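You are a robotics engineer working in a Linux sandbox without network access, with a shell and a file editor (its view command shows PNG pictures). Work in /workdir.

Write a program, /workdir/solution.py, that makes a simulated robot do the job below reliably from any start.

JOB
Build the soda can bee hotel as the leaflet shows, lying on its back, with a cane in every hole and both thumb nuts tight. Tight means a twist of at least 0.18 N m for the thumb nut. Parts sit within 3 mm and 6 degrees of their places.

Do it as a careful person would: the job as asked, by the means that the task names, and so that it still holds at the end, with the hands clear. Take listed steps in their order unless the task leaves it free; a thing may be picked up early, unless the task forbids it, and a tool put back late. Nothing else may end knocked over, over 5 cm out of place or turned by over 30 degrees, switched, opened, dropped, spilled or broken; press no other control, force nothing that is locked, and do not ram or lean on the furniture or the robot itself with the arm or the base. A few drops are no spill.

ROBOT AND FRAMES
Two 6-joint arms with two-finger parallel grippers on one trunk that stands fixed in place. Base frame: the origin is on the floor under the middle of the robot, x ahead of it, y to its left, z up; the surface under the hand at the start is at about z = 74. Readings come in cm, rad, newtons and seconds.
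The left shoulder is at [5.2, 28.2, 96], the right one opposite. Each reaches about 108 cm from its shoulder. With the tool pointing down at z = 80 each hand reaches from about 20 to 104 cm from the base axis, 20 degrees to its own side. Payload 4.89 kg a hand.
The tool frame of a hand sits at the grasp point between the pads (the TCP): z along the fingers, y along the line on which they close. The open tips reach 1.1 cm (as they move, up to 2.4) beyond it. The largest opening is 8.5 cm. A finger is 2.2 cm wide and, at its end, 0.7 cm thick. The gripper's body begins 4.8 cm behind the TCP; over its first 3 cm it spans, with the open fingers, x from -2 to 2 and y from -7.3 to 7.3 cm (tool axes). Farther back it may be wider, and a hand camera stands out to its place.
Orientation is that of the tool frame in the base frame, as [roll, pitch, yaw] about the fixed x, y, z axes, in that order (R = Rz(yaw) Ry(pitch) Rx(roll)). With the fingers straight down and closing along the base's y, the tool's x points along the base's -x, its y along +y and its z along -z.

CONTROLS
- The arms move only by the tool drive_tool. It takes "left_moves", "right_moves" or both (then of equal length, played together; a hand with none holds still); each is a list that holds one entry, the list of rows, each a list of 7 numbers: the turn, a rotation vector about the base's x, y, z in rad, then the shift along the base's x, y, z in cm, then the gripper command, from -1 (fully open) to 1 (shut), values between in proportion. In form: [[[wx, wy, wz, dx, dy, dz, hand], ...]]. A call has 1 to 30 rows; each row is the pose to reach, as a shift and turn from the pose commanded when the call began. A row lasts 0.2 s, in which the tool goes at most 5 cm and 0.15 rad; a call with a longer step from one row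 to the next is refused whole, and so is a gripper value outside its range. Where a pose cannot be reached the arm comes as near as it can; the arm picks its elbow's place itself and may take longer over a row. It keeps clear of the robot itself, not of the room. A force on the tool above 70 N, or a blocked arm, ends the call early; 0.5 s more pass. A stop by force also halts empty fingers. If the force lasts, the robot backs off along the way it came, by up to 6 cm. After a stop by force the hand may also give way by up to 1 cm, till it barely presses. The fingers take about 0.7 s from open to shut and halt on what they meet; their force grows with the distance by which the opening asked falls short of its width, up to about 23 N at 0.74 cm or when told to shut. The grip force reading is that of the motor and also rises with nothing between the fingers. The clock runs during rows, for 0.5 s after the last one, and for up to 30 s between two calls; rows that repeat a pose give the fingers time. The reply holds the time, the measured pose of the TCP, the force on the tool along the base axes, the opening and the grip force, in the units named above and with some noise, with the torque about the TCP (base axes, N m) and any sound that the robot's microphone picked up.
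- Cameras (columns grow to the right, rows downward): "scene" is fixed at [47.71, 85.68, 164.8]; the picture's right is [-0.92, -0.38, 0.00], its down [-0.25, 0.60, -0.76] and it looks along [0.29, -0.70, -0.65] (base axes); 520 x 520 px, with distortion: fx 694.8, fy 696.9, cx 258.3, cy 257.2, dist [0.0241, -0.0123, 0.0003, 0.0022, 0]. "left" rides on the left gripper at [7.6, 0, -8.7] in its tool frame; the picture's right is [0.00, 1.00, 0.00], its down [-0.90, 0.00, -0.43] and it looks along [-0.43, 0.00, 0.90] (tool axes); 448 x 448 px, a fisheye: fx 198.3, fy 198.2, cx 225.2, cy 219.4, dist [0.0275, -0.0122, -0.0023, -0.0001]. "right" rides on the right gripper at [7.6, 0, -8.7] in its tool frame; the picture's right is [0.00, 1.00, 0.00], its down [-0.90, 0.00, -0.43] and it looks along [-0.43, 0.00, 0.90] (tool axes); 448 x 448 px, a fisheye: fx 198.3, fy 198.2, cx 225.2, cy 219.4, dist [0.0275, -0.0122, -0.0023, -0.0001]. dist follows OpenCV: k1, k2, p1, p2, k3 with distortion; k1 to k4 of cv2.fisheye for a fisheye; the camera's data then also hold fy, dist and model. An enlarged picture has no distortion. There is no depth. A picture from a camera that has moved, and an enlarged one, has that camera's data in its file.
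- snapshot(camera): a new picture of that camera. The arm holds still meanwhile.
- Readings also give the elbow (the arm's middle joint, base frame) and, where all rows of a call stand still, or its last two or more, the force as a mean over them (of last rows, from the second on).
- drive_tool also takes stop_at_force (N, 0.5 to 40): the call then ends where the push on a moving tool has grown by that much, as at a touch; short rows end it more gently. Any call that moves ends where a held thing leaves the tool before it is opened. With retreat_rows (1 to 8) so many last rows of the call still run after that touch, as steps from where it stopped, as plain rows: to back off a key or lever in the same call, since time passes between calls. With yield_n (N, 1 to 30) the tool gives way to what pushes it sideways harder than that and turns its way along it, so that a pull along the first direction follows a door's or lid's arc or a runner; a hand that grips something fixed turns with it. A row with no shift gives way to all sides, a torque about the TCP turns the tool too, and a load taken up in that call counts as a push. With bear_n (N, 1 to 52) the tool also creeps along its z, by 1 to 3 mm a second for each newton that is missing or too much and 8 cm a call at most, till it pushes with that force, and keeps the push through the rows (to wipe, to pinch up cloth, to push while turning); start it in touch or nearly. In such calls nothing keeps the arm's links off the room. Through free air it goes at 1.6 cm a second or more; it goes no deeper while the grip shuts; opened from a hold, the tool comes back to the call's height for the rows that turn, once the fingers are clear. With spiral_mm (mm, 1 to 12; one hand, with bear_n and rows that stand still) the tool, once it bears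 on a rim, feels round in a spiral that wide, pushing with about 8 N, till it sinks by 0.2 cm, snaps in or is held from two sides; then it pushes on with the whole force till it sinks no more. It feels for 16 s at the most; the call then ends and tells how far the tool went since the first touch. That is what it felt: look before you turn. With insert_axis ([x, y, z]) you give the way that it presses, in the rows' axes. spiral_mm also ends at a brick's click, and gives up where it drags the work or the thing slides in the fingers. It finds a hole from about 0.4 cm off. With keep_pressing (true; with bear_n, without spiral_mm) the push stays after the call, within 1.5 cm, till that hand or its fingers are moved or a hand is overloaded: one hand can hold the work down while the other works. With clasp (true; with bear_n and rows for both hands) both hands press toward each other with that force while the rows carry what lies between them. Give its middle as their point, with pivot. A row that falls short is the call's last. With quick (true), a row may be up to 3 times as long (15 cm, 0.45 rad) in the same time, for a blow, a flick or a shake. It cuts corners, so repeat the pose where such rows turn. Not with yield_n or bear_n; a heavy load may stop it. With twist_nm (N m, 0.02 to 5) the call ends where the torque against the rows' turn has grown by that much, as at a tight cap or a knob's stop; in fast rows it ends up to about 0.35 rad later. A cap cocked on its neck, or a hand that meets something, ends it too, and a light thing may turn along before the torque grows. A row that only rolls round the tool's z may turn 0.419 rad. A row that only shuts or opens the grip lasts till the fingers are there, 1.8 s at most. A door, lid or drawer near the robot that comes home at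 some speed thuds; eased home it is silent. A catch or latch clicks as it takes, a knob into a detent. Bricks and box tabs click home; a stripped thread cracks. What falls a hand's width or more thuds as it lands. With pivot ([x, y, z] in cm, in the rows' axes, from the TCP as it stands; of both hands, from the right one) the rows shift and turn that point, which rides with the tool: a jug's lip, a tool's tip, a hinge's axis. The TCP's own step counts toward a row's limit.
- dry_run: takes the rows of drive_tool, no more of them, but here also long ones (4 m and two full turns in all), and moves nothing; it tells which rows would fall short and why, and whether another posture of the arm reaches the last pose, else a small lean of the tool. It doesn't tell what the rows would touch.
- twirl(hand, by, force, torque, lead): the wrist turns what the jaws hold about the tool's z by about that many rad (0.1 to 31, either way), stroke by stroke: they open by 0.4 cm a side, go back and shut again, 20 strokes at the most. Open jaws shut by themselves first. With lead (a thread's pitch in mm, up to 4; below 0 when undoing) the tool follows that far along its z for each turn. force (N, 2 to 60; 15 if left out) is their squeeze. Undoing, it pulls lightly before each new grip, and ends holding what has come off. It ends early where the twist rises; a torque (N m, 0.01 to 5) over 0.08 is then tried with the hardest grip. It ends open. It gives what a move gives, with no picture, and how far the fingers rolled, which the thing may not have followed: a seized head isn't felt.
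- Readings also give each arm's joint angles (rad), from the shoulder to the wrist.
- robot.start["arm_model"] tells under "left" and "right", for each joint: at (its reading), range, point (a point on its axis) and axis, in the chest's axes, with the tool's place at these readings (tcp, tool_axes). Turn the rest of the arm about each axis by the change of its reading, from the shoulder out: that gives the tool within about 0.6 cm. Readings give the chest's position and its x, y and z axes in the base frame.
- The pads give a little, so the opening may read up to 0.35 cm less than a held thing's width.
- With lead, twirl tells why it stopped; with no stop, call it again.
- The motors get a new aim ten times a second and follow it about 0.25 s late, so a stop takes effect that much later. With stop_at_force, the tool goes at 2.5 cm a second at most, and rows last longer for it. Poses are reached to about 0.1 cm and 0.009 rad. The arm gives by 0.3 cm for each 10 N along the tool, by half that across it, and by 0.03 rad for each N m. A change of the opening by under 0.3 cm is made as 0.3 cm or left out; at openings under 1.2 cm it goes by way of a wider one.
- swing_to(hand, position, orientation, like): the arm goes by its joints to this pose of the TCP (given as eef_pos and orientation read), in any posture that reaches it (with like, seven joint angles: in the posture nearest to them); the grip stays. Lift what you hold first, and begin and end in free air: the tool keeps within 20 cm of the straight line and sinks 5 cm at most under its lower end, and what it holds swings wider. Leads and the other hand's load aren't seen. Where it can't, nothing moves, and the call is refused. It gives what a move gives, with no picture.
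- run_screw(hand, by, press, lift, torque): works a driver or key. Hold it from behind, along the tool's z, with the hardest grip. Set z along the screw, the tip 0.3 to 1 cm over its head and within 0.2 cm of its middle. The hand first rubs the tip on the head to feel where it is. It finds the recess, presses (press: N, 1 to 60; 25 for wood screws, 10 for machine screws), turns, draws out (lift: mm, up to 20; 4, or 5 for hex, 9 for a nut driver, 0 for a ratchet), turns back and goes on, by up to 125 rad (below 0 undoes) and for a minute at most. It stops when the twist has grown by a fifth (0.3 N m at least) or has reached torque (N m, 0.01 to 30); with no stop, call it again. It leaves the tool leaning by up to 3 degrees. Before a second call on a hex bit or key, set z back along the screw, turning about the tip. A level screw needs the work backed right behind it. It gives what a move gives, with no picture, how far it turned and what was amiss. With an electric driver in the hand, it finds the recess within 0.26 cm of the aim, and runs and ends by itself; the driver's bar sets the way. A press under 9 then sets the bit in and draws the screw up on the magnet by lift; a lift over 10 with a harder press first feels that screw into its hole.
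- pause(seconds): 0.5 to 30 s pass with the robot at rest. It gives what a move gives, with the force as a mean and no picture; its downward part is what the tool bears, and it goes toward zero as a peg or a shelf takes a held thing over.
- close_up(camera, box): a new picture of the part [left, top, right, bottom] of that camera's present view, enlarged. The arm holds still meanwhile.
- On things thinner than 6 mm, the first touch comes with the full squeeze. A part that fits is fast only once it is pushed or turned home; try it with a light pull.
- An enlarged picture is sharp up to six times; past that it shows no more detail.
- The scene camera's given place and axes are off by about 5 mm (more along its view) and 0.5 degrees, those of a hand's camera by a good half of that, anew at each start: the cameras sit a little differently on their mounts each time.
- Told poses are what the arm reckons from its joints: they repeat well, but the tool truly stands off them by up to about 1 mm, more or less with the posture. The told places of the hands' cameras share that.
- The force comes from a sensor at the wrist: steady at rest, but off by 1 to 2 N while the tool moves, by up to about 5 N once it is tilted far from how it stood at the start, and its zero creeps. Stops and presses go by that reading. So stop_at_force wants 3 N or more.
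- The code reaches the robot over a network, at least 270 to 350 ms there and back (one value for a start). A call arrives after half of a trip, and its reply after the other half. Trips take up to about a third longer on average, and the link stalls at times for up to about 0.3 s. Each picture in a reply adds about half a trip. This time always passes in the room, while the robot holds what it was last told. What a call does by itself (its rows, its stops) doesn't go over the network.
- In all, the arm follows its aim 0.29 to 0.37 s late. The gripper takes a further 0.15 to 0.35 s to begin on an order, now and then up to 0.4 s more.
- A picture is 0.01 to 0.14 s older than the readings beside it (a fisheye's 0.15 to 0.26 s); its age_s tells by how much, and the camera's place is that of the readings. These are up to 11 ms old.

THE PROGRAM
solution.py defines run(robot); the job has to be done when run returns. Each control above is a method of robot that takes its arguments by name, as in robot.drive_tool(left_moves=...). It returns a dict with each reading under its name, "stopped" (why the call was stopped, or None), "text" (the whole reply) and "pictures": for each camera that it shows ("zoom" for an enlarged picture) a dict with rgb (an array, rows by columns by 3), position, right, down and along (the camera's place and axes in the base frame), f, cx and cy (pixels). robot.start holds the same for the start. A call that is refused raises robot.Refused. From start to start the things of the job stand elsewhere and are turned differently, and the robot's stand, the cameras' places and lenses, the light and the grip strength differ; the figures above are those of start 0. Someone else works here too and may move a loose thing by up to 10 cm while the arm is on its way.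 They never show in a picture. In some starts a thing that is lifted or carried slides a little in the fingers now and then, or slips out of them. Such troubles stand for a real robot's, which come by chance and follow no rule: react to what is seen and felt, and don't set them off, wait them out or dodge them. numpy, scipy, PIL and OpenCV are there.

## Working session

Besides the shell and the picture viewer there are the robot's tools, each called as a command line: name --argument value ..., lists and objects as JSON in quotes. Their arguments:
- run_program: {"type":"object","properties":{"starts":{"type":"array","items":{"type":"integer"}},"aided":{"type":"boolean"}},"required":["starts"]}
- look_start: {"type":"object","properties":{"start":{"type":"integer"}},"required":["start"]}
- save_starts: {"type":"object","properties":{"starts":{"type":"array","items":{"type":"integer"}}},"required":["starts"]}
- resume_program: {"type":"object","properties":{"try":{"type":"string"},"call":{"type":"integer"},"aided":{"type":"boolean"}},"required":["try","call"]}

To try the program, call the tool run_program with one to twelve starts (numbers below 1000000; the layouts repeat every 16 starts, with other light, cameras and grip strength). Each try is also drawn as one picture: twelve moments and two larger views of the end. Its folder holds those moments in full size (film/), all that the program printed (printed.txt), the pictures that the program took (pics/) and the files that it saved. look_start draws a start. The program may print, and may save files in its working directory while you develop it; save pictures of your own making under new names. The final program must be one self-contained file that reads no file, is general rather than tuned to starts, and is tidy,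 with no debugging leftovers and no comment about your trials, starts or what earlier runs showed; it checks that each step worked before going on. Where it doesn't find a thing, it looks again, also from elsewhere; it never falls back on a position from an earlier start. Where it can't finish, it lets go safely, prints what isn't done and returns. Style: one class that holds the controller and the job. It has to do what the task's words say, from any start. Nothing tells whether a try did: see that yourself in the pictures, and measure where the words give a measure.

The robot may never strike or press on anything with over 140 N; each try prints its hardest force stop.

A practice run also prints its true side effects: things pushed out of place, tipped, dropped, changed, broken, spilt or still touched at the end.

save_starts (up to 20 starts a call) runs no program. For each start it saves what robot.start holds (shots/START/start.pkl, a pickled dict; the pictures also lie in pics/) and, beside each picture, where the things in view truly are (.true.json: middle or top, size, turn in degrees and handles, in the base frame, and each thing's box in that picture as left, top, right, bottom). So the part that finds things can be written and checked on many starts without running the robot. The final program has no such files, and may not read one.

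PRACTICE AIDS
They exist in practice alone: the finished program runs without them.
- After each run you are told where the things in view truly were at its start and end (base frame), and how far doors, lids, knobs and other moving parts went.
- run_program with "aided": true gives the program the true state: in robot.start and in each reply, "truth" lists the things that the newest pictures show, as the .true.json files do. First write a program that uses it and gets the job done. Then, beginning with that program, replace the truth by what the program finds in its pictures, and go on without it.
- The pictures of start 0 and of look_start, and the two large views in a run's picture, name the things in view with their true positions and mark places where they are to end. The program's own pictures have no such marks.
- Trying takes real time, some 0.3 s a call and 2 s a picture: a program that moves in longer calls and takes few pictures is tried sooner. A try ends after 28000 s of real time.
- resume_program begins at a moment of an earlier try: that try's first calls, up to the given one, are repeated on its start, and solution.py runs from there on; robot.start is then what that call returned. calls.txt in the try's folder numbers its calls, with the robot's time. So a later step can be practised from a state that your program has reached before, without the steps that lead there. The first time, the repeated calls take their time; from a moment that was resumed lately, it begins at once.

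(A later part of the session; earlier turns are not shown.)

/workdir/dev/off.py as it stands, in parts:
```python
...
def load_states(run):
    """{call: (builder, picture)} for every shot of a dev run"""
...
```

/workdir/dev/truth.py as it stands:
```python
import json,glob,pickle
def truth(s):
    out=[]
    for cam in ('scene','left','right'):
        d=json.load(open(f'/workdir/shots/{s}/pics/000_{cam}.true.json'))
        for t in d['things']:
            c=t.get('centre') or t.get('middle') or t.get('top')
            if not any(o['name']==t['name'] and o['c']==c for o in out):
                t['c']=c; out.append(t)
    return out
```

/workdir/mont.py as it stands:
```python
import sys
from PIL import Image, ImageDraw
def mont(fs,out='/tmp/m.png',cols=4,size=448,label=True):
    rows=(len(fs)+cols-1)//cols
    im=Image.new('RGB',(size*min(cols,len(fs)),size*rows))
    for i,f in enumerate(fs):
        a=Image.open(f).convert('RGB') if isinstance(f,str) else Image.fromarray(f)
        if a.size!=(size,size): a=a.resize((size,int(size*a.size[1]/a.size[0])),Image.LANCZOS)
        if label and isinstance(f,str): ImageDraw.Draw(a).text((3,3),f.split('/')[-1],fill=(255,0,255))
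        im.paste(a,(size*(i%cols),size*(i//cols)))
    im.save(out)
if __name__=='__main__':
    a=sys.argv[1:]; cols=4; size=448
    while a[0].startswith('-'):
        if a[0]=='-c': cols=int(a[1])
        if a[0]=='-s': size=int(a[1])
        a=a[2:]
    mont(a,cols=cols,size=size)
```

run_program --starts '[27,28,29,32,33,34,35,36,37,38,41,42]' --aided true

```text
start 27: the program ran to its end; ended at 267 s after 132 calls; force stops 0; side effects: none; picture: runs/023_start27/film.png
truly, at the start (base frame, cm): back board middle [84.6, 8.8, 80.2], turned -87.0 degrees; lined can sleeve middle [67.4, 10.6, 78.2], turned 41.0 degrees; drilled face plate middle [73.8, -14.7, 74.6], turned 23.0 degrees; roof board middle [86.2, -13.4, 79.9], turned -82.0 degrees; roof board middle [91.2, -12.7, 79.9], turned -82.0 degrees; bamboo cane middle [83.4, 33.7, 79.7], turned -86.0 degrees; bamboo cane middle [83.6, 30.2, 79.7], turned -86.0 degrees; bamboo cane middle [83.9, 26.7, 79.7], turned -86.0 degrees; bamboo cane middle [84.2, 23.2, 79.7], turned -86.0 degrees; bamboo cane middle [87.5, 32.2, 79.7], turned -86.0 degrees; bamboo cane middle [87.8, 28.8, 79.7], turned -86.0 degrees; bamboo cane middle [88.0, 25.3, 79.7], turned -86.0 degrees; thumb nut middle [68.0, -26.3, 74.7], turned -98.0 degrees; thumb nut middle [66.0, -1.2, 74.7], turned -94.0 degrees; address label middle [69.5, -36.5, 81.5], turned -90.0 degrees; label feeder middle [72.1, -36.5, 77.7], turned -90.0 degrees
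truly, at the end (base frame, cm): back board middle [84.6, 8.8, 80.2], turned -87.0 degrees; lined can sleeve middle [80.7, 8.6, 79.7], turned -1.0 degrees; drilled face plate middle [76.5, -5.0, 75.4], turned 45.0 degrees; roof board middle [86.2, -13.4, 79.9], turned -82.0 degrees; roof board middle [91.2, -12.7, 79.9], turned -82.0 degrees; bamboo cane middle [83.4, 33.7, 79.7], turned -86.0 degrees; bamboo cane middle [83.6, 30.2, 79.7], turned -86.0 degrees; bamboo cane middle [83.9, 26.7, 79.7], turned -86.0 degrees; bamboo cane middle [84.2, 23.2, 79.7], turned -86.0 degrees; bamboo cane middle [87.5, 32.2, 79.7], turned -86.0 degrees; bamboo cane middle [87.8, 28.8, 79.7], turned -86.0 degrees; bamboo cane middle [88.0, 25.3, 79.7], turned -86.0 degrees; thumb nut middle [68.0, -26.3, 74.7], turned -98.0 degrees; thumb nut middle [66.0, -1.2, 74.7], turned -94.0 degrees; board holder middle [88.7, -13.1, 75.2], turned -82.0 degrees; bee hotel leaflet middle [106.4, 7.0, 87.3], turned -90.0 degrees
TROUBLE 78 the face plate has slipped out
TROUBLE 96 the face plate is not where it was
TROUBLE 114 the face plate is not where it was
TROUBLE 132 the face plate is not where it was
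RuntimeError: the face plate is not where it was
done 1 cpu 23

start 28: the program ran to its end; ended at 931 s after 480 calls; force stops 0; side effects: none; picture: runs/023_start28/film.png
truly, at the start (base frame, cm): back board middle [84.1, 4.6, 80.2], turned -89.0 degrees; lined can sleeve middle [67.3, 18.9, 78.2], turned 95.0 degrees; drilled face plate middle [70.6, -26.9, 74.6], turned 9.0 degrees; roof board middle [78.8, -12.4, 79.9], turned -127.0 degrees; roof board middle [82.8, -15.4, 79.9], turned -127.0 degrees; bamboo cane middle [78.2, 27.9, 79.7], turned -77.0 degrees; bamboo cane middle [79.0, 24.5, 79.7], turned -77.0 degrees; bamboo cane middle [79.8, 21.1, 79.7], turned -77.0 degrees; bamboo cane middle [80.6, 17.7, 79.7], turned -77.0 degrees; bamboo cane middle [82.5, 27.1, 79.7], turned -77.0 degrees; bamboo cane middle [83.3, 23.7, 79.7], turned -77.0 degrees; bamboo cane middle [84.1, 20.3, 79.7], turned -77.0 degrees; thumb nut middle [63.2, -8.5, 74.7], turned -62.0 degrees; thumb nut middle [68.3, 2.0, 74.7], turned -73.0 degrees; cane holder middle [81.3, 23.2, 75.5], turned -77.0 degrees; address label middle [69.5, -41.5, 81.5], turned -90.0 degrees
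truly, at the end (base frame, cm): back board middle [74.5, 0.6, 80.2], turned -88.0 degrees; lined can sleeve middle [70.6, 0.5, 79.7], turned 129.0 degrees; drilled face plate middle [70.6, 0.5, 84.6], turned -87.0 degrees; roof board middle [77.8, -3.7, 80.9], turned -133.0 degrees; roof board middle [77.4, 5.2, 80.9], turned 137.0 degrees; bamboo cane middle [70.7, 0.5, 81.1], turned -44.0 degrees; bamboo cane middle [70.6, -1.4, 81.1], turned 47.0 degrees; bamboo cane middle [72.2, -0.4, 81.1], turned -72.0 degrees; bamboo cane middle [72.0, 1.3, 81.1], turned -177.0 degrees; bamboo cane middle [70.5, 2.1, 81.1], turned -132.0 degrees; bamboo cane middle [69.1, 1.3, 81.1], turned -43.0 degrees; bamboo cane middle [69.2, -0.4, 81.1], turned -43.0 degrees; thumb nut middle [70.3, 5.2, 85.9], turned -42.0 degrees; thumb nut middle [70.7, -4.4, 85.9], turned -94.0 degrees; address label middle [69.5, -41.5, 81.5], turned -90.0 degrees; label feeder middle [72.1, -41.5, 77.7], turned -90.0 degrees
TROUBLE 99 the thumb nut is not where it was
thumb nut tightened to 0.30 N m
thumb nut tightened to 0.29 N m
done 13 cpu 44

start 29: the program ran to its end; ended at 975 s after 482 calls; force stops 0; side effects: none; picture: runs/023_start29/film.png
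truly, at the start (base frame, cm): back board middle [79.9, -3.9, 80.2], turned -13.0 degrees; lined can sleeve middle [71.0, 23.1, 78.2], turned 68.0 degrees; drilled face plate middle [76.1, -24.8, 74.6], turned -84.0 degrees; roof board middle [83.7, -26.8, 79.9], turned -92.0 degrees; roof board middle [88.7, -26.9, 79.9], turned -92.0 degrees; bamboo cane middle [81.2, 24.1, 79.7], turned -96.0 degrees; bamboo cane middle [80.9, 20.6, 79.7], turned -96.0 degrees; bamboo cane middle [80.5, 17.1, 79.7], turned -96.0 degrees; bamboo cane middle [80.2, 13.6, 79.7], turned -96.0 degrees; bamboo cane middle [85.0, 22.0, 79.7], turned -96.0 degrees; bamboo cane middle [84.7, 18.5, 79.7], turned -96.0 degrees; bamboo cane middle [84.3, 15.0, 79.7], turned -96.0 degrees; thumb nut middle [66.0, -27.6, 74.7], turned 158.0 degrees; thumb nut middle [63.1, -1.6, 74.7], turned 72.0 degrees; address label middle [69.5, -46.5, 81.5], turned -90.0 degrees; label feeder middle [72.1, -46.5, 77.7], turned -90.0 degrees
truly, at the end (base frame, cm): back board middle [77.4, -5.4, 80.2], turned -14.0 degrees; lined can sleeve middle [76.3, -9.2, 79.7], turned 38.0 degrees; drilled face plate middle [76.3, -9.2, 84.6], turned -14.0 degrees; roof board middle [82.4, -3.5, 80.9], turned 121.0 degrees; roof board middle [73.8, -1.3, 80.9], turned -149.0 degrees; bamboo cane middle [76.3, -9.2, 81.1], turned -62.0 degrees; bamboo cane middle [78.1, -9.6, 81.1], turned -45.0 degrees; bamboo cane middle [77.6, -7.9, 81.1], turned -119.0 degrees; bamboo cane middle [75.9, -7.6, 81.1], turned -118.0 degrees; bamboo cane middle [74.7, -8.8, 81.1], turned -45.0 degrees; bamboo cane middle [75.1, -10.5, 81.1], turned -2.0 degrees; bamboo cane middle [76.8, -10.8, 81.1], turned -14.0 degrees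; thumb nut middle [71.7, -8.0, 85.9], turned 165.0 degrees; thumb nut middle [81.0, -10.4, 85.9], turned 58.0 degrees; address label middle [69.5, -46.5, 81.5], turned -90.0 degrees; label feeder middle [72.1, -46.5, 77.7], turned -90.0 degrees
TROUBLE 76 the face plate has slipped out
thumb nut tightened to 0.33 N m
thumb nut tightened to 0.38 N m
done 13 cpu 42

start 32: the program ran to its end; ended at 904 s after 445 calls; force stops 0; side effects: none; picture: runs/023_start32/film.png
truly, at the start (base frame, cm): back board middle [80.1, 1.0, 80.2], turned 110.0 degrees; lined can sleeve middle [64.8, 26.3, 78.2], turned 141.0 degrees; drilled face plate middle [70.4, -22.8, 74.6], turned -89.0 degrees; roof board middle [87.3, -22.7, 79.9], turned -69.0 degrees; roof board middle [92.0, -20.9, 79.9], turned -69.0 degrees; bamboo cane middle [78.8, 28.4, 79.7], turned -105.0 degrees; bamboo cane middle [77.9, 25.0, 79.7], turned -105.0 degrees; bamboo cane middle [77.0, 21.6, 79.7], turned -105.0 degrees; bamboo cane middle [76.0, 18.3, 79.7], turned -105.0 degrees; bamboo cane middle [82.2, 25.6, 79.7], turned -105.0 degrees; bamboo cane middle [81.3, 22.2, 79.7], turned -105.0 degrees; bamboo cane middle [80.4, 18.9, 79.7], turned -105.0 degrees; thumb nut middle [79.7, -30.9, 74.7], turned -84.0 degrees; thumb nut middle [62.7, -1.6, 74.7], turned 56.0 degrees; address label middle [69.5, -41.5, 81.5], turned -90.0 degrees; label feeder middle [72.1, -41.5, 77.7], turned -90.0 degrees
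truly, at the end (base frame, cm): back board middle [77.3, -1.1, 80.2], turned 109.0 degrees; lined can sleeve middle [81.1, 0.1, 79.7], turned 101.0 degrees; drilled face plate middle [81.1, 0.1, 84.6], turned -71.0 degrees; roof board middle [72.9, 2.1, 80.9], turned 64.0 degrees; roof board middle [75.8, -6.3, 80.9], turned -26.0 degrees; bamboo cane middle [81.0, 0.0, 81.1], turned 171.0 degrees; bamboo cane middle [80.5, 1.8, 81.1], turned 141.0 degrees; bamboo cane middle [79.4, 0.4, 81.1], turned -161.0 degrees; bamboo cane middle [79.9, -1.2, 81.1], turned -87.0 degrees; bamboo cane middle [81.7, -1.6, 81.1], turned 139.0 degrees; bamboo cane middle [82.8, -0.3, 81.1], turned -175.0 degrees; bamboo cane middle [82.2, 1.4, 81.1], turned 154.0 degrees; thumb nut middle [82.6, -4.4, 85.9], turned -124.0 degrees; thumb nut middle [79.5, 4.7, 85.9], turned 63.0 degrees; address label middle [69.5, -41.5, 81.5], turned -90.0 degrees; label feeder middle [72.1, -41.5, 77.7], turned -90.0 degrees
thumb nut tightened to 0.40 N m
thumb nut tightened to 0.33 N m
done 13 cpu 42

start 33: the program ran to its end; ended at 878 s after 429 calls; force stops 0; side effects: none; picture: runs/023_start33/film.png
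truly, at the start (base frame, cm): back board middle [89.7, -2.8, 80.2], turned -94.0 degrees; lined can sleeve middle [71.5, -0.7, 78.2], turned -75.0 degrees; drilled face plate middle [73.4, -14.2, 74.6], turned 79.0 degrees; roof board middle [87.7, -26.4, 79.9], turned -77.0 degrees; roof board middle [92.5, -25.2, 79.9], turned -77.0 degrees; bamboo cane middle [77.8, 21.2, 79.7], turned -72.0 degrees; bamboo cane middle [78.9, 17.9, 79.7], turned -72.0 degrees; bamboo cane middle [80.0, 14.5, 79.7], turned -72.0 degrees; bamboo cane middle [81.1, 11.2, 79.7], turned -72.0 degrees; bamboo cane middle [82.2, 20.8, 79.7], turned -72.0 degrees; bamboo cane middle [83.3, 17.5, 79.7], turned -72.0 degrees; bamboo cane middle [84.4, 14.1, 79.7], turned -72.0 degrees; thumb nut middle [68.8, -26.7, 74.7], turned 85.0 degrees; thumb nut middle [77.1, -27.3, 74.7], turned -156.0 degrees; cane holder middle [81.4, 16.8, 75.5], turned -72.0 degrees; address label middle [74.5, -46.5, 81.5], turned -90.0 degrees
truly, at the end (base frame, cm): back board middle [80.1, -8.2, 80.2], turned -86.0 degrees; lined can sleeve middle [76.1, -8.5, 79.7], turned -26.0 degrees; drilled face plate middle [76.2, -8.5, 84.6], turned 94.0 degrees; roof board middle [83.5, -12.4, 80.9], turned 49.0 degrees; roof board middle [82.9, -3.5, 80.9], turned -41.0 degrees; bamboo cane middle [76.2, -8.5, 81.1], turned -42.0 degrees; bamboo cane middle [76.3, -10.2, 81.1], turned -117.0 degrees; bamboo cane middle [77.8, -9.3, 81.1], turned -72.0 degrees; bamboo cane middle [77.7, -7.6, 81.1], turned -147.0 degrees; bamboo cane middle [76.1, -6.9, 81.1], turned -117.0 degrees; bamboo cane middle [74.7, -7.8, 81.1], turned -42.0 degrees; bamboo cane middle [74.8, -9.5, 81.1], turned -71.0 degrees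; thumb nut middle [75.8, -3.7, 85.9], turned 95.0 degrees; thumb nut middle [76.5, -13.2, 85.9], turned -178.0 degrees; address label middle [74.5, -46.5, 81.5], turned -90.0 degrees; label feeder middle [77.1, -46.5, 77.7], turned -90.0 degrees
thumb nut tightened to 0.30 N m
thumb nut tightened to 0.32 N m
done 13 cpu 40

start 34: the program ran to its end; ended at 966 s after 462 calls; force stops 0; side effects: none; picture: runs/023_start34/film.png
truly, at the start (base frame, cm): back board middle [83.0, 1.8, 80.2], turned 3.0 degrees; lined can sleeve middle [70.2, 22.7, 78.2], turned 162.0 degrees; drilled face plate middle [64.2, 6.5, 74.6], turned 100.0 degrees; roof board middle [83.5, -16.0, 79.9], turned -93.0 degrees; roof board middle [88.5, -16.3, 79.9], turned -93.0 degrees; bamboo cane middle [84.8, 26.2, 79.7], turned -90.0 degrees; bamboo cane middle [84.8, 22.7, 79.7], turned -90.0 degrees; bamboo cane middle [84.8, 19.2, 79.7], turned -90.0 degrees; bamboo cane middle [84.7, 15.7, 79.7], turned -90.0 degrees; bamboo cane middle [88.8, 24.5, 79.7], turned -90.0 degrees; bamboo cane middle [88.8, 21.0, 79.7], turned -90.0 degrees; bamboo cane middle [88.7, 17.5, 79.7], turned -90.0 degrees; thumb nut middle [66.5, -15.6, 74.7], turned 60.0 degrees; thumb nut middle [75.0, -16.8, 74.7], turned 69.0 degrees; address label middle [69.5, -41.5, 81.5], turned -90.0 degrees; label feeder middle [72.1, -41.5, 77.7], turned -90.0 degrees
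truly, at the end (base frame, cm): back board middle [76.1, -0.2, 80.2], turned 11.0 degrees; lined can sleeve middle [76.8, -4.2, 79.7], turned 158.0 degrees; drilled face plate middle [76.8, -4.2, 84.6], turned -169.0 degrees; roof board middle [79.9, 3.6, 80.9], turned 146.0 degrees; roof board middle [71.1, 2.0, 80.9], turned -124.0 degrees; bamboo cane middle [76.8, -4.2, 81.1], turned -52.0 degrees; bamboo cane middle [78.5, -3.8, 81.1], turned -20.0 degrees; bamboo cane middle [77.3, -2.5, 81.1], turned -94.0 degrees; bamboo cane middle [75.7, -2.8, 81.1], turned -80.0 degrees; bamboo cane middle [75.1, -4.5, 81.1], turned -21.0 degrees; bamboo cane middle [76.2, -5.8, 81.1], turned 26.0 degrees; bamboo cane middle [78.0, -5.4, 81.1], turned -79.0 degrees; thumb nut middle [81.5, -3.2, 85.9], turned 65.0 degrees; thumb nut middle [72.1, -5.0, 85.9], turned 70.0 degrees; address label middle [69.5, -41.5, 81.5], turned -90.0 degrees; label feeder middle [72.1, -41.5, 77.7], turned -90.0 degrees
thumb nut tightened to 0.35 N m
thumb nut tightened to 0.32 N m
done 13 cpu 42

start 35: the program ran to its end; ended at 943 s after 455 calls; force stops 0; side effects: none; picture: runs/023_start35/film.png
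truly, at the start (base frame, cm): back board middle [83.1, 1.7, 80.2], turned -79.0 degrees; lined can sleeve middle [68.3, 26.2, 78.2], turned 101.0 degrees; drilled face plate middle [77.5, -18.2, 74.6], turned -86.0 degrees; roof board middle [87.4, -22.3, 79.9], turned -105.0 degrees; roof board middle [92.3, -23.5, 79.9], turned -105.0 degrees; bamboo cane middle [78.9, 27.4, 79.7], turned -109.0 degrees; bamboo cane middle [77.7, 24.1, 79.7], turned -109.0 degrees; bamboo cane middle [76.6, 20.7, 79.7], turned -109.0 degrees; bamboo cane middle [75.5, 17.4, 79.7], turned -109.0 degrees; bamboo cane middle [82.1, 24.4, 79.7], turned -109.0 degrees; bamboo cane middle [80.9, 21.1, 79.7], turned -109.0 degrees; bamboo cane middle [79.8, 17.8, 79.7], turned -109.0 degrees; thumb nut middle [70.4, -13.5, 74.7], turned -23.0 degrees; thumb nut middle [79.9, -30.9, 74.7], turned -28.0 degrees; cane holder middle [79.1, 21.8, 75.5], turned -109.0 degrees; address label middle [74.5, -41.5, 81.5], turned -90.0 degrees
truly, at the end (base frame, cm): back board middle [77.1, -2.4, 80.2], turned -81.0 degrees; lined can sleeve middle [73.1, -3.0, 79.7], turned 50.0 degrees; drilled face plate middle [73.2, -3.1, 84.6], turned -81.0 degrees; roof board middle [80.8, -6.4, 80.9], turned -126.0 degrees; roof board middle [79.4, 2.4, 80.9], turned 144.0 degrees; bamboo cane middle [73.3, -3.1, 81.1], turned -154.0 degrees; bamboo cane middle [73.5, -4.7, 81.1], turned -66.0 degrees; bamboo cane middle [74.8, -3.7, 81.1], turned -169.0 degrees; bamboo cane middle [74.6, -2.0, 81.1], turned 159.0 degrees; bamboo cane middle [73.0, -1.4, 81.1], turned 114.0 degrees; bamboo cane middle [71.6, -2.5, 81.1], turned -156.0 degrees; bamboo cane middle [71.9, -4.1, 81.1], turned -96.0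 degrees; thumb nut middle [73.9, -7.8, 85.9], turned -27.0 degrees; thumb nut middle [72.4, 1.7, 85.9], turned -93.0 degrees; address label middle [74.5, -41.5, 81.5], turned -90.0 degrees; label feeder middle [77.1, -41.5, 77.7], turned -90.0 degrees
thumb nut tightened to 0.36 N m
thumb nut tightened to 0.34 N m
done 13 cpu 41

start 36: the program ran to its end; ended at 947 s after 472 calls; force stops 0; side effects: none; picture: runs/023_start36/film.png
truly, at the start (base frame, cm): back board middle [84.9, -5.1, 80.2], turned -89.0 degrees; lined can sleeve middle [70.7, 15.7, 78.2], turned -9.0 degrees; drilled face plate middle [73.0, -22.3, 74.6], turned 137.0 degrees; roof board middle [84.5, -25.7, 79.9], turned -95.0 degrees; roof board middle [89.5, -26.1, 79.9], turned -95.0 degrees; bamboo cane middle [79.3, 21.3, 79.7], turned -88.0 degrees; bamboo cane middle [79.5, 17.8, 79.7], turned -88.0 degrees; bamboo cane middle [79.6, 14.3, 79.7], turned -88.0 degrees; bamboo cane middle [79.8, 10.8, 79.7], turned -88.0 degrees; bamboo cane middle [83.4, 19.7, 79.7], turned -88.0 degrees; bamboo cane middle [83.5, 16.2, 79.7], turned -88.0 degrees; bamboo cane middle [83.7, 12.7, 79.7], turned -88.0 degrees; thumb nut middle [67.3, 0.9, 74.7], turned 101.0 degrees; thumb nut middle [62.8, -30.3, 74.7], turned -75.0 degrees; address label middle [69.5, -46.5, 81.5], turned -90.0 degrees; label feeder middle [72.1, -46.5, 77.7], turned -90.0 degrees
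truly, at the end (base frame, cm): back board middle [79.7, -7.3, 80.2], turned -91.0 degrees; lined can sleeve middle [75.7, -7.2, 79.7], turned 19.0 degrees; drilled face plate middle [75.8, -7.1, 84.6], turned 89.0 degrees; roof board middle [82.7, -11.8, 80.9], turned -136.0 degrees; roof board middle [82.8, -2.9, 80.9], turned 134.0 degrees; bamboo cane middle [75.7, -7.1, 81.1], turned -48.0 degrees; bamboo cane middle [75.7, -8.8, 81.1], turned -89.0 degrees; bamboo cane middle [77.3, -8.0, 81.1], turned 7.0 degrees; bamboo cane middle [77.2, -6.3, 81.1], turned 178.0 degrees; bamboo cane middle [75.8, -5.4, 81.1], turned -122.0 degrees; bamboo cane middle [74.3, -6.3, 81.1], turned -47.0 degrees; bamboo cane middle [74.3, -8.0, 81.1], turned -93.0 degrees; thumb nut middle [75.6, -12.0, 85.9], turned 71.0 degrees; thumb nut middle [75.8, -2.4, 85.9], turned -64.0 degrees; address label middle [69.5, -46.5, 81.5], turned -90.0 degrees; label feeder middle [72.1, -46.5, 77.7], turned -90.0 degrees
thumb nut tightened to 0.29 N m
thumb nut tightened to 0.25 N m
done 13 cpu 41

start 37: the program ran to its end; ended at 999 s after 486 calls; force stops 0; side effects: none; picture: runs/023_start37/film.png
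truly, at the start (base frame, cm): back board middle [84.6, -3.9, 80.2], turned -96.0 degrees; lined can sleeve middle [70.7, 12.3, 78.2], turned -60.0 degrees; drilled face plate middle [68.7, -27.3, 74.6], turned -24.0 degrees; roof board middle [82.1, -25.4, 79.9], turned -77.0 degrees; roof board middle [86.9, -24.2, 79.9], turned -77.0 degrees; bamboo cane middle [83.6, 23.0, 79.7], turned -79.0 degrees; bamboo cane middle [84.3, 19.6, 79.7], turned -79.0 degrees; bamboo cane middle [85.0, 16.1, 79.7], turned -79.0 degrees; bamboo cane middle [85.7, 12.7, 79.7], turned -79.0 degrees; bamboo cane middle [87.9, 22.1, 79.7], turned -79.0 degrees; bamboo cane middle [88.6, 18.6, 79.7], turned -79.0 degrees; bamboo cane middle [89.3, 15.2, 79.7], turned -79.0 degrees; thumb nut middle [64.2, -11.9, 74.7], turned 145.0 degrees; thumb nut middle [63.3, -4.2, 74.7], turned -25.0 degrees; address label middle [69.5, -46.5, 81.5], turned -90.0 degrees; label feeder middle [72.1, -46.5, 77.7], turned -90.0 degrees
truly, at the end (base frame, cm): back board middle [79.4, -8.0, 80.2], turned -90.0 degrees; lined can sleeve middle [75.5, -8.0, 79.7], turned -30.0 degrees; drilled face plate middle [75.5, -8.0, 84.6], turned 90.0 degrees; roof board middle [82.4, -12.4, 80.9], turned 45.0 degrees; roof board middle [82.5, -3.6, 80.9], turned -45.0 degrees; bamboo cane middle [75.5, -7.9, 81.1], turned -43.0 degrees; bamboo cane middle [75.5, -9.6, 81.1], turned -120.0 degrees; bamboo cane middle [76.9, -8.9, 81.1], turned -72.0 degrees; bamboo cane middle [77.0, -7.1, 81.1], turned -166.0 degrees; bamboo cane middle [75.6, -6.3, 81.1], turned -121.0 degrees; bamboo cane middle [74.0, -7.1, 81.1], turned -55.0 degrees; bamboo cane middle [73.9, -8.8, 81.1], turned -45.0 degrees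; thumb nut middle [75.4, -3.2, 85.9], turned 149.0 degrees; thumb nut middle [75.4, -12.8, 85.9], turned -21.0 degrees; address label middle [69.5, -46.5, 81.5], turned -90.0 degrees; label feeder middle [72.1, -46.5, 77.7], turned -90.0 degrees
thumb nut tightened to 0.33 N m
thumb nut tightened to 0.32 N m
done 13 cpu 45

start 38: the program ran to its end; ended at 935 s after 481 calls; force stops 0; side effects: none; picture: runs/023_start38/film.png
truly, at the start (base frame, cm): back board middle [84.5, -0.1, 80.2], turned -93.0 degrees; lined can sleeve middle [72.2, 19.0, 78.2], turned 143.0 degrees; drilled face plate middle [76.7, -18.1, 74.6], turned -99.0 degrees; roof board middle [88.1, -23.4, 79.9], turned -81.0 degrees; roof board middle [93.1, -22.7, 79.9], turned -81.0 degrees; bamboo cane middle [83.2, 27.0, 79.7], turned -97.0 degrees; bamboo cane middle [82.8, 23.5, 79.7], turned -97.0 degrees; bamboo cane middle [82.3, 20.1, 79.7], turned -97.0 degrees; bamboo cane middle [81.9, 16.6, 79.7], turned -97.0 degrees; bamboo cane middle [87.0, 24.8, 79.7], turned -97.0 degrees; bamboo cane middle [86.5, 21.3, 79.7], turned -97.0 degrees; bamboo cane middle [86.1, 17.8, 79.7], turned -97.0 degrees; thumb nut middle [74.0, -29.1, 74.7], turned -57.0 degrees; thumb nut middle [68.2, -6.6, 74.7], turned 11.0 degrees; address label middle [74.5, -41.5, 81.5], turned -90.0 degrees; label feeder middle [77.1, -41.5, 77.7], turned -90.0 degrees
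truly, at the end (base frame, cm): back board middle [79.9, -5.6, 80.2], turned -87.0 degrees; lined can sleeve middle [75.9, -5.8, 79.7], turned 100.0 degrees; drilled face plate middle [76.0, -5.7, 84.6], turned -87.0 degrees; roof board middle [88.1, -23.4, 79.9], turned -81.0 degrees; roof board middle [93.1, -22.7, 79.9], turned -81.0 degrees; bamboo cane middle [76.0, -5.7, 81.1], turned -164.0 degrees; bamboo cane middle [76.1, -7.4, 81.1], turned -117.0 degrees; bamboo cane middle [77.5, -6.5, 81.1], turned 171.0 degrees; bamboo cane middle [77.4, -4.8, 81.1], turned 169.0 degrees; bamboo cane middle [75.9, -4.1, 81.1], turned -117.0 degrees; bamboo cane middle [74.5, -5.0, 81.1], turned -43.0 degrees; bamboo cane middle [88.4, -1.0, 76.5], turned -6.0 degrees; thumb nut middle [75.6, -1.0, 85.9], turned 32.0 degrees; thumb nut middle [76.2, -10.6, 85.9], turned -11.0 degrees; address label middle [74.5, -41.5, 81.5], turned -90.0 degrees; label feeder middle [77.1, -41.5, 77.7], turned -90.0 degrees
TROUBLE 74 the face plate has slipped out
TROUBLE 134 the thumb nut has slipped out
thumb nut tightened to 0.30 N m
thumb nut tightened to 0.35 N m
TROUBLE 429 the cane has slipped out
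TROUBLE 447 the cane is not where it was
TROUBLE 466 the cane is not where it was
IndexError: index 2 is out of bounds for axis 1 with size 1
done 10 cpu 41

start 41: the program ran to its end; ended at 896 s after 425 calls; force stops 0; side effects: none; picture: runs/023_start41/film.png
truly, at the start (base frame, cm): back board middle [73.3, -2.0, 80.2], turned 26.0 degrees; lined can sleeve middle [63.0, -16.6, 78.2], turned -26.0 degrees; drilled face plate middle [88.4, -27.8, 74.6], turned 120.0 degrees; roof board middle [92.6, -18.7, 79.9], turned -32.0 degrees; roof board middle [95.3, -14.5, 79.9], turned -32.0 degrees; bamboo cane middle [58.0, 19.4, 79.7], turned -43.0 degrees; bamboo cane middle [60.6, 17.0, 79.7], turned -43.0 degrees; bamboo cane middle [63.2, 14.6, 79.7], turned -43.0 degrees; bamboo cane middle [65.7, 12.2, 79.7], turned -43.0 degrees; bamboo cane middle [62.0, 21.1, 79.7], turned -43.0 degrees; bamboo cane middle [64.6, 18.7, 79.7], turned -43.0 degrees; bamboo cane middle [67.2, 16.4, 79.7], turned -43.0 degrees; thumb nut middle [75.5, -21.3, 74.7], turned -124.0 degrees; thumb nut middle [80.8, -32.9, 74.7], turned 141.0 degrees; cane holder middle [63.2, 17.3, 75.5], turned -43.0 degrees; bee hotel leaflet middle [91.1, 14.9, 87.3], turned -41.0 degrees
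truly, at the end (base frame, cm): back board middle [73.7, -1.3, 80.2], turned 25.0 degrees; lined can sleeve middle [75.5, -4.9, 79.7], turned -30.0 degrees; drilled face plate middle [75.5, -4.9, 84.6], turned -155.0 degrees; roof board middle [76.5, 3.4, 80.9], turned -20.0 degrees; roof board middle [68.4, -0.4, 80.9], turned 70.0 degrees; bamboo cane middle [75.4, -4.8, 81.1], turned -31.0 degrees; bamboo cane middle [77.1, -4.1, 81.1], turned -7.0 degrees; bamboo cane middle [75.7, -3.2, 81.1], turned -50.0 degrees; bamboo cane middle [74.0, -3.9, 81.1], turned -65.0 degrees; bamboo cane middle [74.0, -5.6, 81.1], turned -5.0 degrees; bamboo cane middle [75.3, -6.6, 81.1], turned 51.0 degrees; bamboo cane middle [76.9, -5.8, 81.1], turned 70.0 degrees; thumb nut middle [79.8, -2.9, 85.9], turned -109.0 degrees; thumb nut middle [71.1, -6.9, 85.9], turned 143.0 degrees; cane holder middle [63.2, 17.3, 75.5], turned -43.0 degrees
thumb nut tightened to 0.37 N m
thumb nut tightened to 0.34 N m
done 13 cpu 40

start 42: the program ran to its end; ended at 885 s after 432 calls; force stops 0; side effects: none; picture: runs/023_start42/film.png
truly, at the start (base frame, cm): back board middle [76.3, -3.5, 80.2], turned -177.0 degrees; lined can sleeve middle [65.6, 17.9, 78.2], turned -111.0 degrees; drilled face plate middle [69.7, -22.7, 74.6], turned -162.0 degrees; roof board middle [86.3, -25.7, 79.9], turned -80.0 degrees; roof board middle [91.2, -24.8, 79.9], turned -80.0 degrees; bamboo cane middle [73.2, 21.2, 79.7], turned -65.0 degrees; bamboo cane middle [74.7, 18.0, 79.7], turned -65.0 degrees; bamboo cane middle [76.2, 14.8, 79.7], turned -65.0 degrees; bamboo cane middle [77.6, 11.7, 79.7], turned -65.0 degrees; bamboo cane middle [77.6, 21.3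, 79.7], turned -65.0 degrees; bamboo cane middle [79.1, 18.1, 79.7], turned -65.0 degrees; bamboo cane middle [80.5, 14.9, 79.7], turned -65.0 degrees; thumb nut middle [62.8, -9.1, 74.7], turned 116.0 degrees; thumb nut middle [69.5, -33.8, 74.7], turned -11.0 degrees; address label middle [69.5, -46.5, 81.5], turned -90.0 degrees; label feeder middle [72.1, -46.5, 77.7], turned -90.0 degrees
truly, at the end (base frame, cm): back board middle [76.6, -3.3, 80.2], turned -178.0 degrees; lined can sleeve middle [76.5, 0.7, 79.7], turned -125.0 degrees; drilled face plate middle [76.4, 0.7, 84.6], turned -178.0 degrees; roof board middle [72.3, -6.5, 80.9], turned -43.0 degrees; roof board middle [81.1, -6.2, 80.9], turned 47.0 degrees; bamboo cane middle [76.4, 0.7, 81.1], turned -61.0 degrees; bamboo cane middle [74.7, 0.7, 81.1], turned -30.0 degrees; bamboo cane middle [75.7, -0.9, 81.1], turned -68.0 degrees; bamboo cane middle [77.3, -0.6, 81.1], turned 33.0 degrees; bamboo cane middle [78.2, 0.8, 81.1], turned -60.0 degrees; bamboo cane middle [77.3, 2.2, 81.1], turned -120.0 degrees; bamboo cane middle [75.6, 2.1, 81.1], turned -120.0 degrees; thumb nut middle [81.3, 0.9, 85.9], turned 135.0 degrees; thumb nut middle [71.7, 0.5, 85.9], turned 87.0 degrees; address label middle [69.5, -46.5, 81.5], turned -90.0 degrees; label feeder middle [72.1, -46.5, 77.7], turned -90.0 degrees
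thumb nut tightened to 0.33 N m
thumb nut tightened to 0.32 N m
done 13 cpu 40
```

```bash
cd /workdir
python3 dev/summ.py 023 | cut -c1-220; timeout 300 python3 dev/slides.py 023; tail -12 runs/023_start38/error.txt | cut -c1-160; for s in 27 29 38; do echo == $s; grep -B2 "TROUBLE.*slipped" runs/023_start$s/log.txt | cut -c1-170; grep find_again runs/023_start$s/log.txt; done
```

```text
023_start27 roof | nut | misfit 0.31 cost 0.9 | low plate0.00 | slid c47:sleevH | c78  set_in the face plate has slipped out c96  take the face plate is not where it was c114  take the face plate is not where it was c132
023_start28 roof -0.05 -0.06 | nut 0.01 0.30 0.01 0.29 0.17 | misfit 0.55 cost 16.0 | low sleevH0.67 plate0.71 nut0.00 holde0.65 | slid c132:nutH c182:nutH c240:caneH c425:boardH | c99  take the thumb nut is not where it
023_start29 roof -0.06 -0.03 | nut 0.06 0.33 0.01 0.38 | misfit 0.48 cost 6.0 | low holde0.70 | slid c115:plateH c464:boardH | c76  set_in the face plate has slipped out
023_start32 roof -0.08 0.00 | nut 0.04 0.40 0.03 0.33 | misfit 0.31 cost 1.8 | low | slid c79:plateH |
023_start33 roof -0.06 -0.02 | nut 0.02 0.30 0.02 0.32 | misfit 0.51 cost 1.6 | low | slid c77:plateH c379:boardH |
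023_start34 roof 0.06 0.02 | nut 0.04 0.35 0.04 0.32 | misfit 0.55 cost 1.6 | low holde0.68 | slid c394:caneH |
023_start35 roof 0.01 -0.01 | nut 0.00 0.36 0.01 0.34 | misfit 0.39 cost 1.7 | low sleevH0.70 board0.65 plateH0.69 holde0.67 | slid c92:plateH c218:caneH c274:caneH |
023_start36 roof -0.05 -0.07 | nut 0.00 0.29 0.14 0.00 0.25 0.12 0.14 | misfit 0.47 cost 1.6 | low holde0.71 caneH0.44 | slid c420:boardH |
023_start37 roof 0.03 -0.01 | nut 0.00 0.33 0.01 0.32 | misfit 0.6 cost 1.5 | low holde0.68 | slid c442:boardH |
023_start38 roof | nut 0.02 0.30 0.02 0.28 0.35 | misfit 2.71 cost 14.3 | low cane0.09 | slid c282:caneH c385:caneH | c74  fit_part the face plate has slipped out c134  fit_part the thumb nut has slipped out c429  set_in
023_start41 roof -0.07 0.01 | nut 0.01 0.37 0.04 0.34 | misfit 0.33 cost 1.9 | low holde0.66 | slid c213:caneH c376:boardH |
023_start42 roof -0.05 -0.03 | nut 0.03 0.33 0.01 0.32 | misfit 0.43 cost 1.7 | low holde0.69 | slid c334:caneH |
023_start27 2
023_start28 13
023_start29 14 c459:board#14.2+0.25
023_start32 13
023_start33 13 c75:plate#2.2+0.46 c374:board#12.2+0.66
023_start34 13
023_start35 13
023_start36 13 c321:cane#8.2+0.21
023_start37 13 c434:board#12.2+0.49
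023_start38 11 c427:cane#11.2OUT
023_start41 13 c374:board#12.2+0.35
023_start42 13
    return self.search(part, pictures)
           ~~~~~~~~~~~^^^^^^^^^^^^^^^^
  File "solution.py", line 1298, in _search
    _S.quiet=1; r=_search(b,thing,*a,**k); _S.quiet=0; _log(b,'search',thing.kind,r,_f(thing.local[:3,3],1),_true(b,thing)); return r
                  ~~~~~~~^^^^^^^^^^^^^^^^
  File "solution.py", line 725, in search
    for likeness, thing.local in self.candidates(thing, pictures, rest, 6):
                                 ~~~~~~~~~~~~~~~^^^^^^^^^^^^^^^^^^^^^^^^^^
  File "solution.py", line 699, in candidates
    levels = np.round(points[:, 2] * 2) / 2
                      ~~~~~~^^^^^^
IndexError: index 2 is out of bounds for axis 1 with size 1
== 27
 156.2 c75    set_in 
 160.5 c76     move r at[77.61 -1.52 90.70] F[-0.4 -1.0 0.3] Mz0.01 gap4.80 q6 -0.80 off[-3.12 -9.56 0.03] 29.5deg stopped in row 14 (right hand): the held thing lef
 160.5 c78     !! TROUBLE set_in the face plate has slipped out
 184.6 c93    find_again True None err[0.32 -0.13 -0.80] tilt9
 219.9 c111   find_again True None err[0.33 -0.09 -0.81] tilt9
 255.1 c129   find_again True None err[0.32 -0.10 -0.81] tilt9
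== 29
 155.4 c73    set_in 
 157.8 c74     move r at[76.07 -24.31 89.61] F[0.1 0.4 0.1] Mz-0.03 gap4.83 q6 1.62 off[-2.33 -16.65 -1.02] 71.2deg stopped in row 5 (right hand): the held thing left
 157.8 c76     !! TROUBLE set_in the face plate has slipped out
 182.5 c91    find_again True None err[0.03 0.07 -0.09] tilt0
== 38
 154.7 c73     jaws 4.8 r at[76.68 -18.12 76.21] F[-0.4 0.0 0.6] Mz0.00 gap6.00 q6 -1.30 f19.9
 156.7 c74    move r at[76.65 -18.12 79.37] F[-0.2 -0.4 -0.3] Mz-0.01 gap4.84 q6 -1.30 off[-0.03 0.00 -0.04] 0.1deg stopped in row 6 (right hand): the held thing left
 156.7 c74    !! TROUBLE fit_part the face plate has slipped out
--
 263.5 c133    jaws 1.5 r at[74.00 -29.08 76.87] F[-0.8 -0.1 1.7] Mz0.02 gap2.60 q6 1.30 f19.5
 265.8 c134   move r at[74.03 -29.09 80.13] F[-0.4 0.3 0.3] Mz0.00 gap1.48 q6 1.30 off[0.03 -0.01 0.06] 0.0deg stopped in row 6 (right hand): the held thing left
 265.8 c134   !! TROUBLE fit_part the thumb nut has slipped out
--
 838.4 c426   set_in 
 842.3 c427    move l at[78.18 2.11 99.25] F[-0.1 -1.5 1.1] Mz0.08 gap0.00 q6 0.69 off[4.28 9.34 -0.02] 15.3deg stopped in row 12 (left hand): the held thing left
 842.3 c429    !! TROUBLE set_in the cane has slipped out
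 180.3 c89    find_again True None err[-0.10 0.05 -0.02] tilt0
 289.4 c149   find_again True None err[-0.08 0.12 -0.01] tilt0
 866.2 c443   find_again True face plate err[-0.07 -1.65 -0.99] tilt0
 899.6 c462   find_again True face plate err[-0.07 -1.63 -1.00] tilt0
```

```bash
cd /workdir && cat > dev/t7.py <<'E'
exec(open('/workdir/dev/off.py').read())
ims=[]
for run,n,name in (('023_start27',96,'drilled face plate'),('023_start38',447,'bamboo cane')):
    S=load_states('/workdir/runs/'+run); ks=[k for k in S if k<n]
    for k in ks[-11:]:
        b,q=S[k]
    print([o for o in b.reading['truth'] if o['name']==name and o['tilt']>3])
    ims+=[S[k][1].file for k in ([ks[-1],ks[-6],ks[-7]] if n==96 else [ks[-4],ks[-5],ks[-7]])]
mont.mont(ims,cols=3,size=448)
E
timeout 200 python3 dev/t7.py
```

```text
[{'name': 'drilled face plate', 'centre': [76.5, -5.0, 75.4], 'size': [12.2, 6.0, 1.2], 'yaw': 45.0, 'tilt': 9, 'foot_top_z': [73.8, 77.0]}]
[{'name': 'bamboo cane', 'centre': [88.4, -1.0, 76.5], 'size': [1.3, 1.3, 10.4], 'yaw': -6.0, 'tilt': 68, 'foot_top_z': [73.7, 79.3]}]
```

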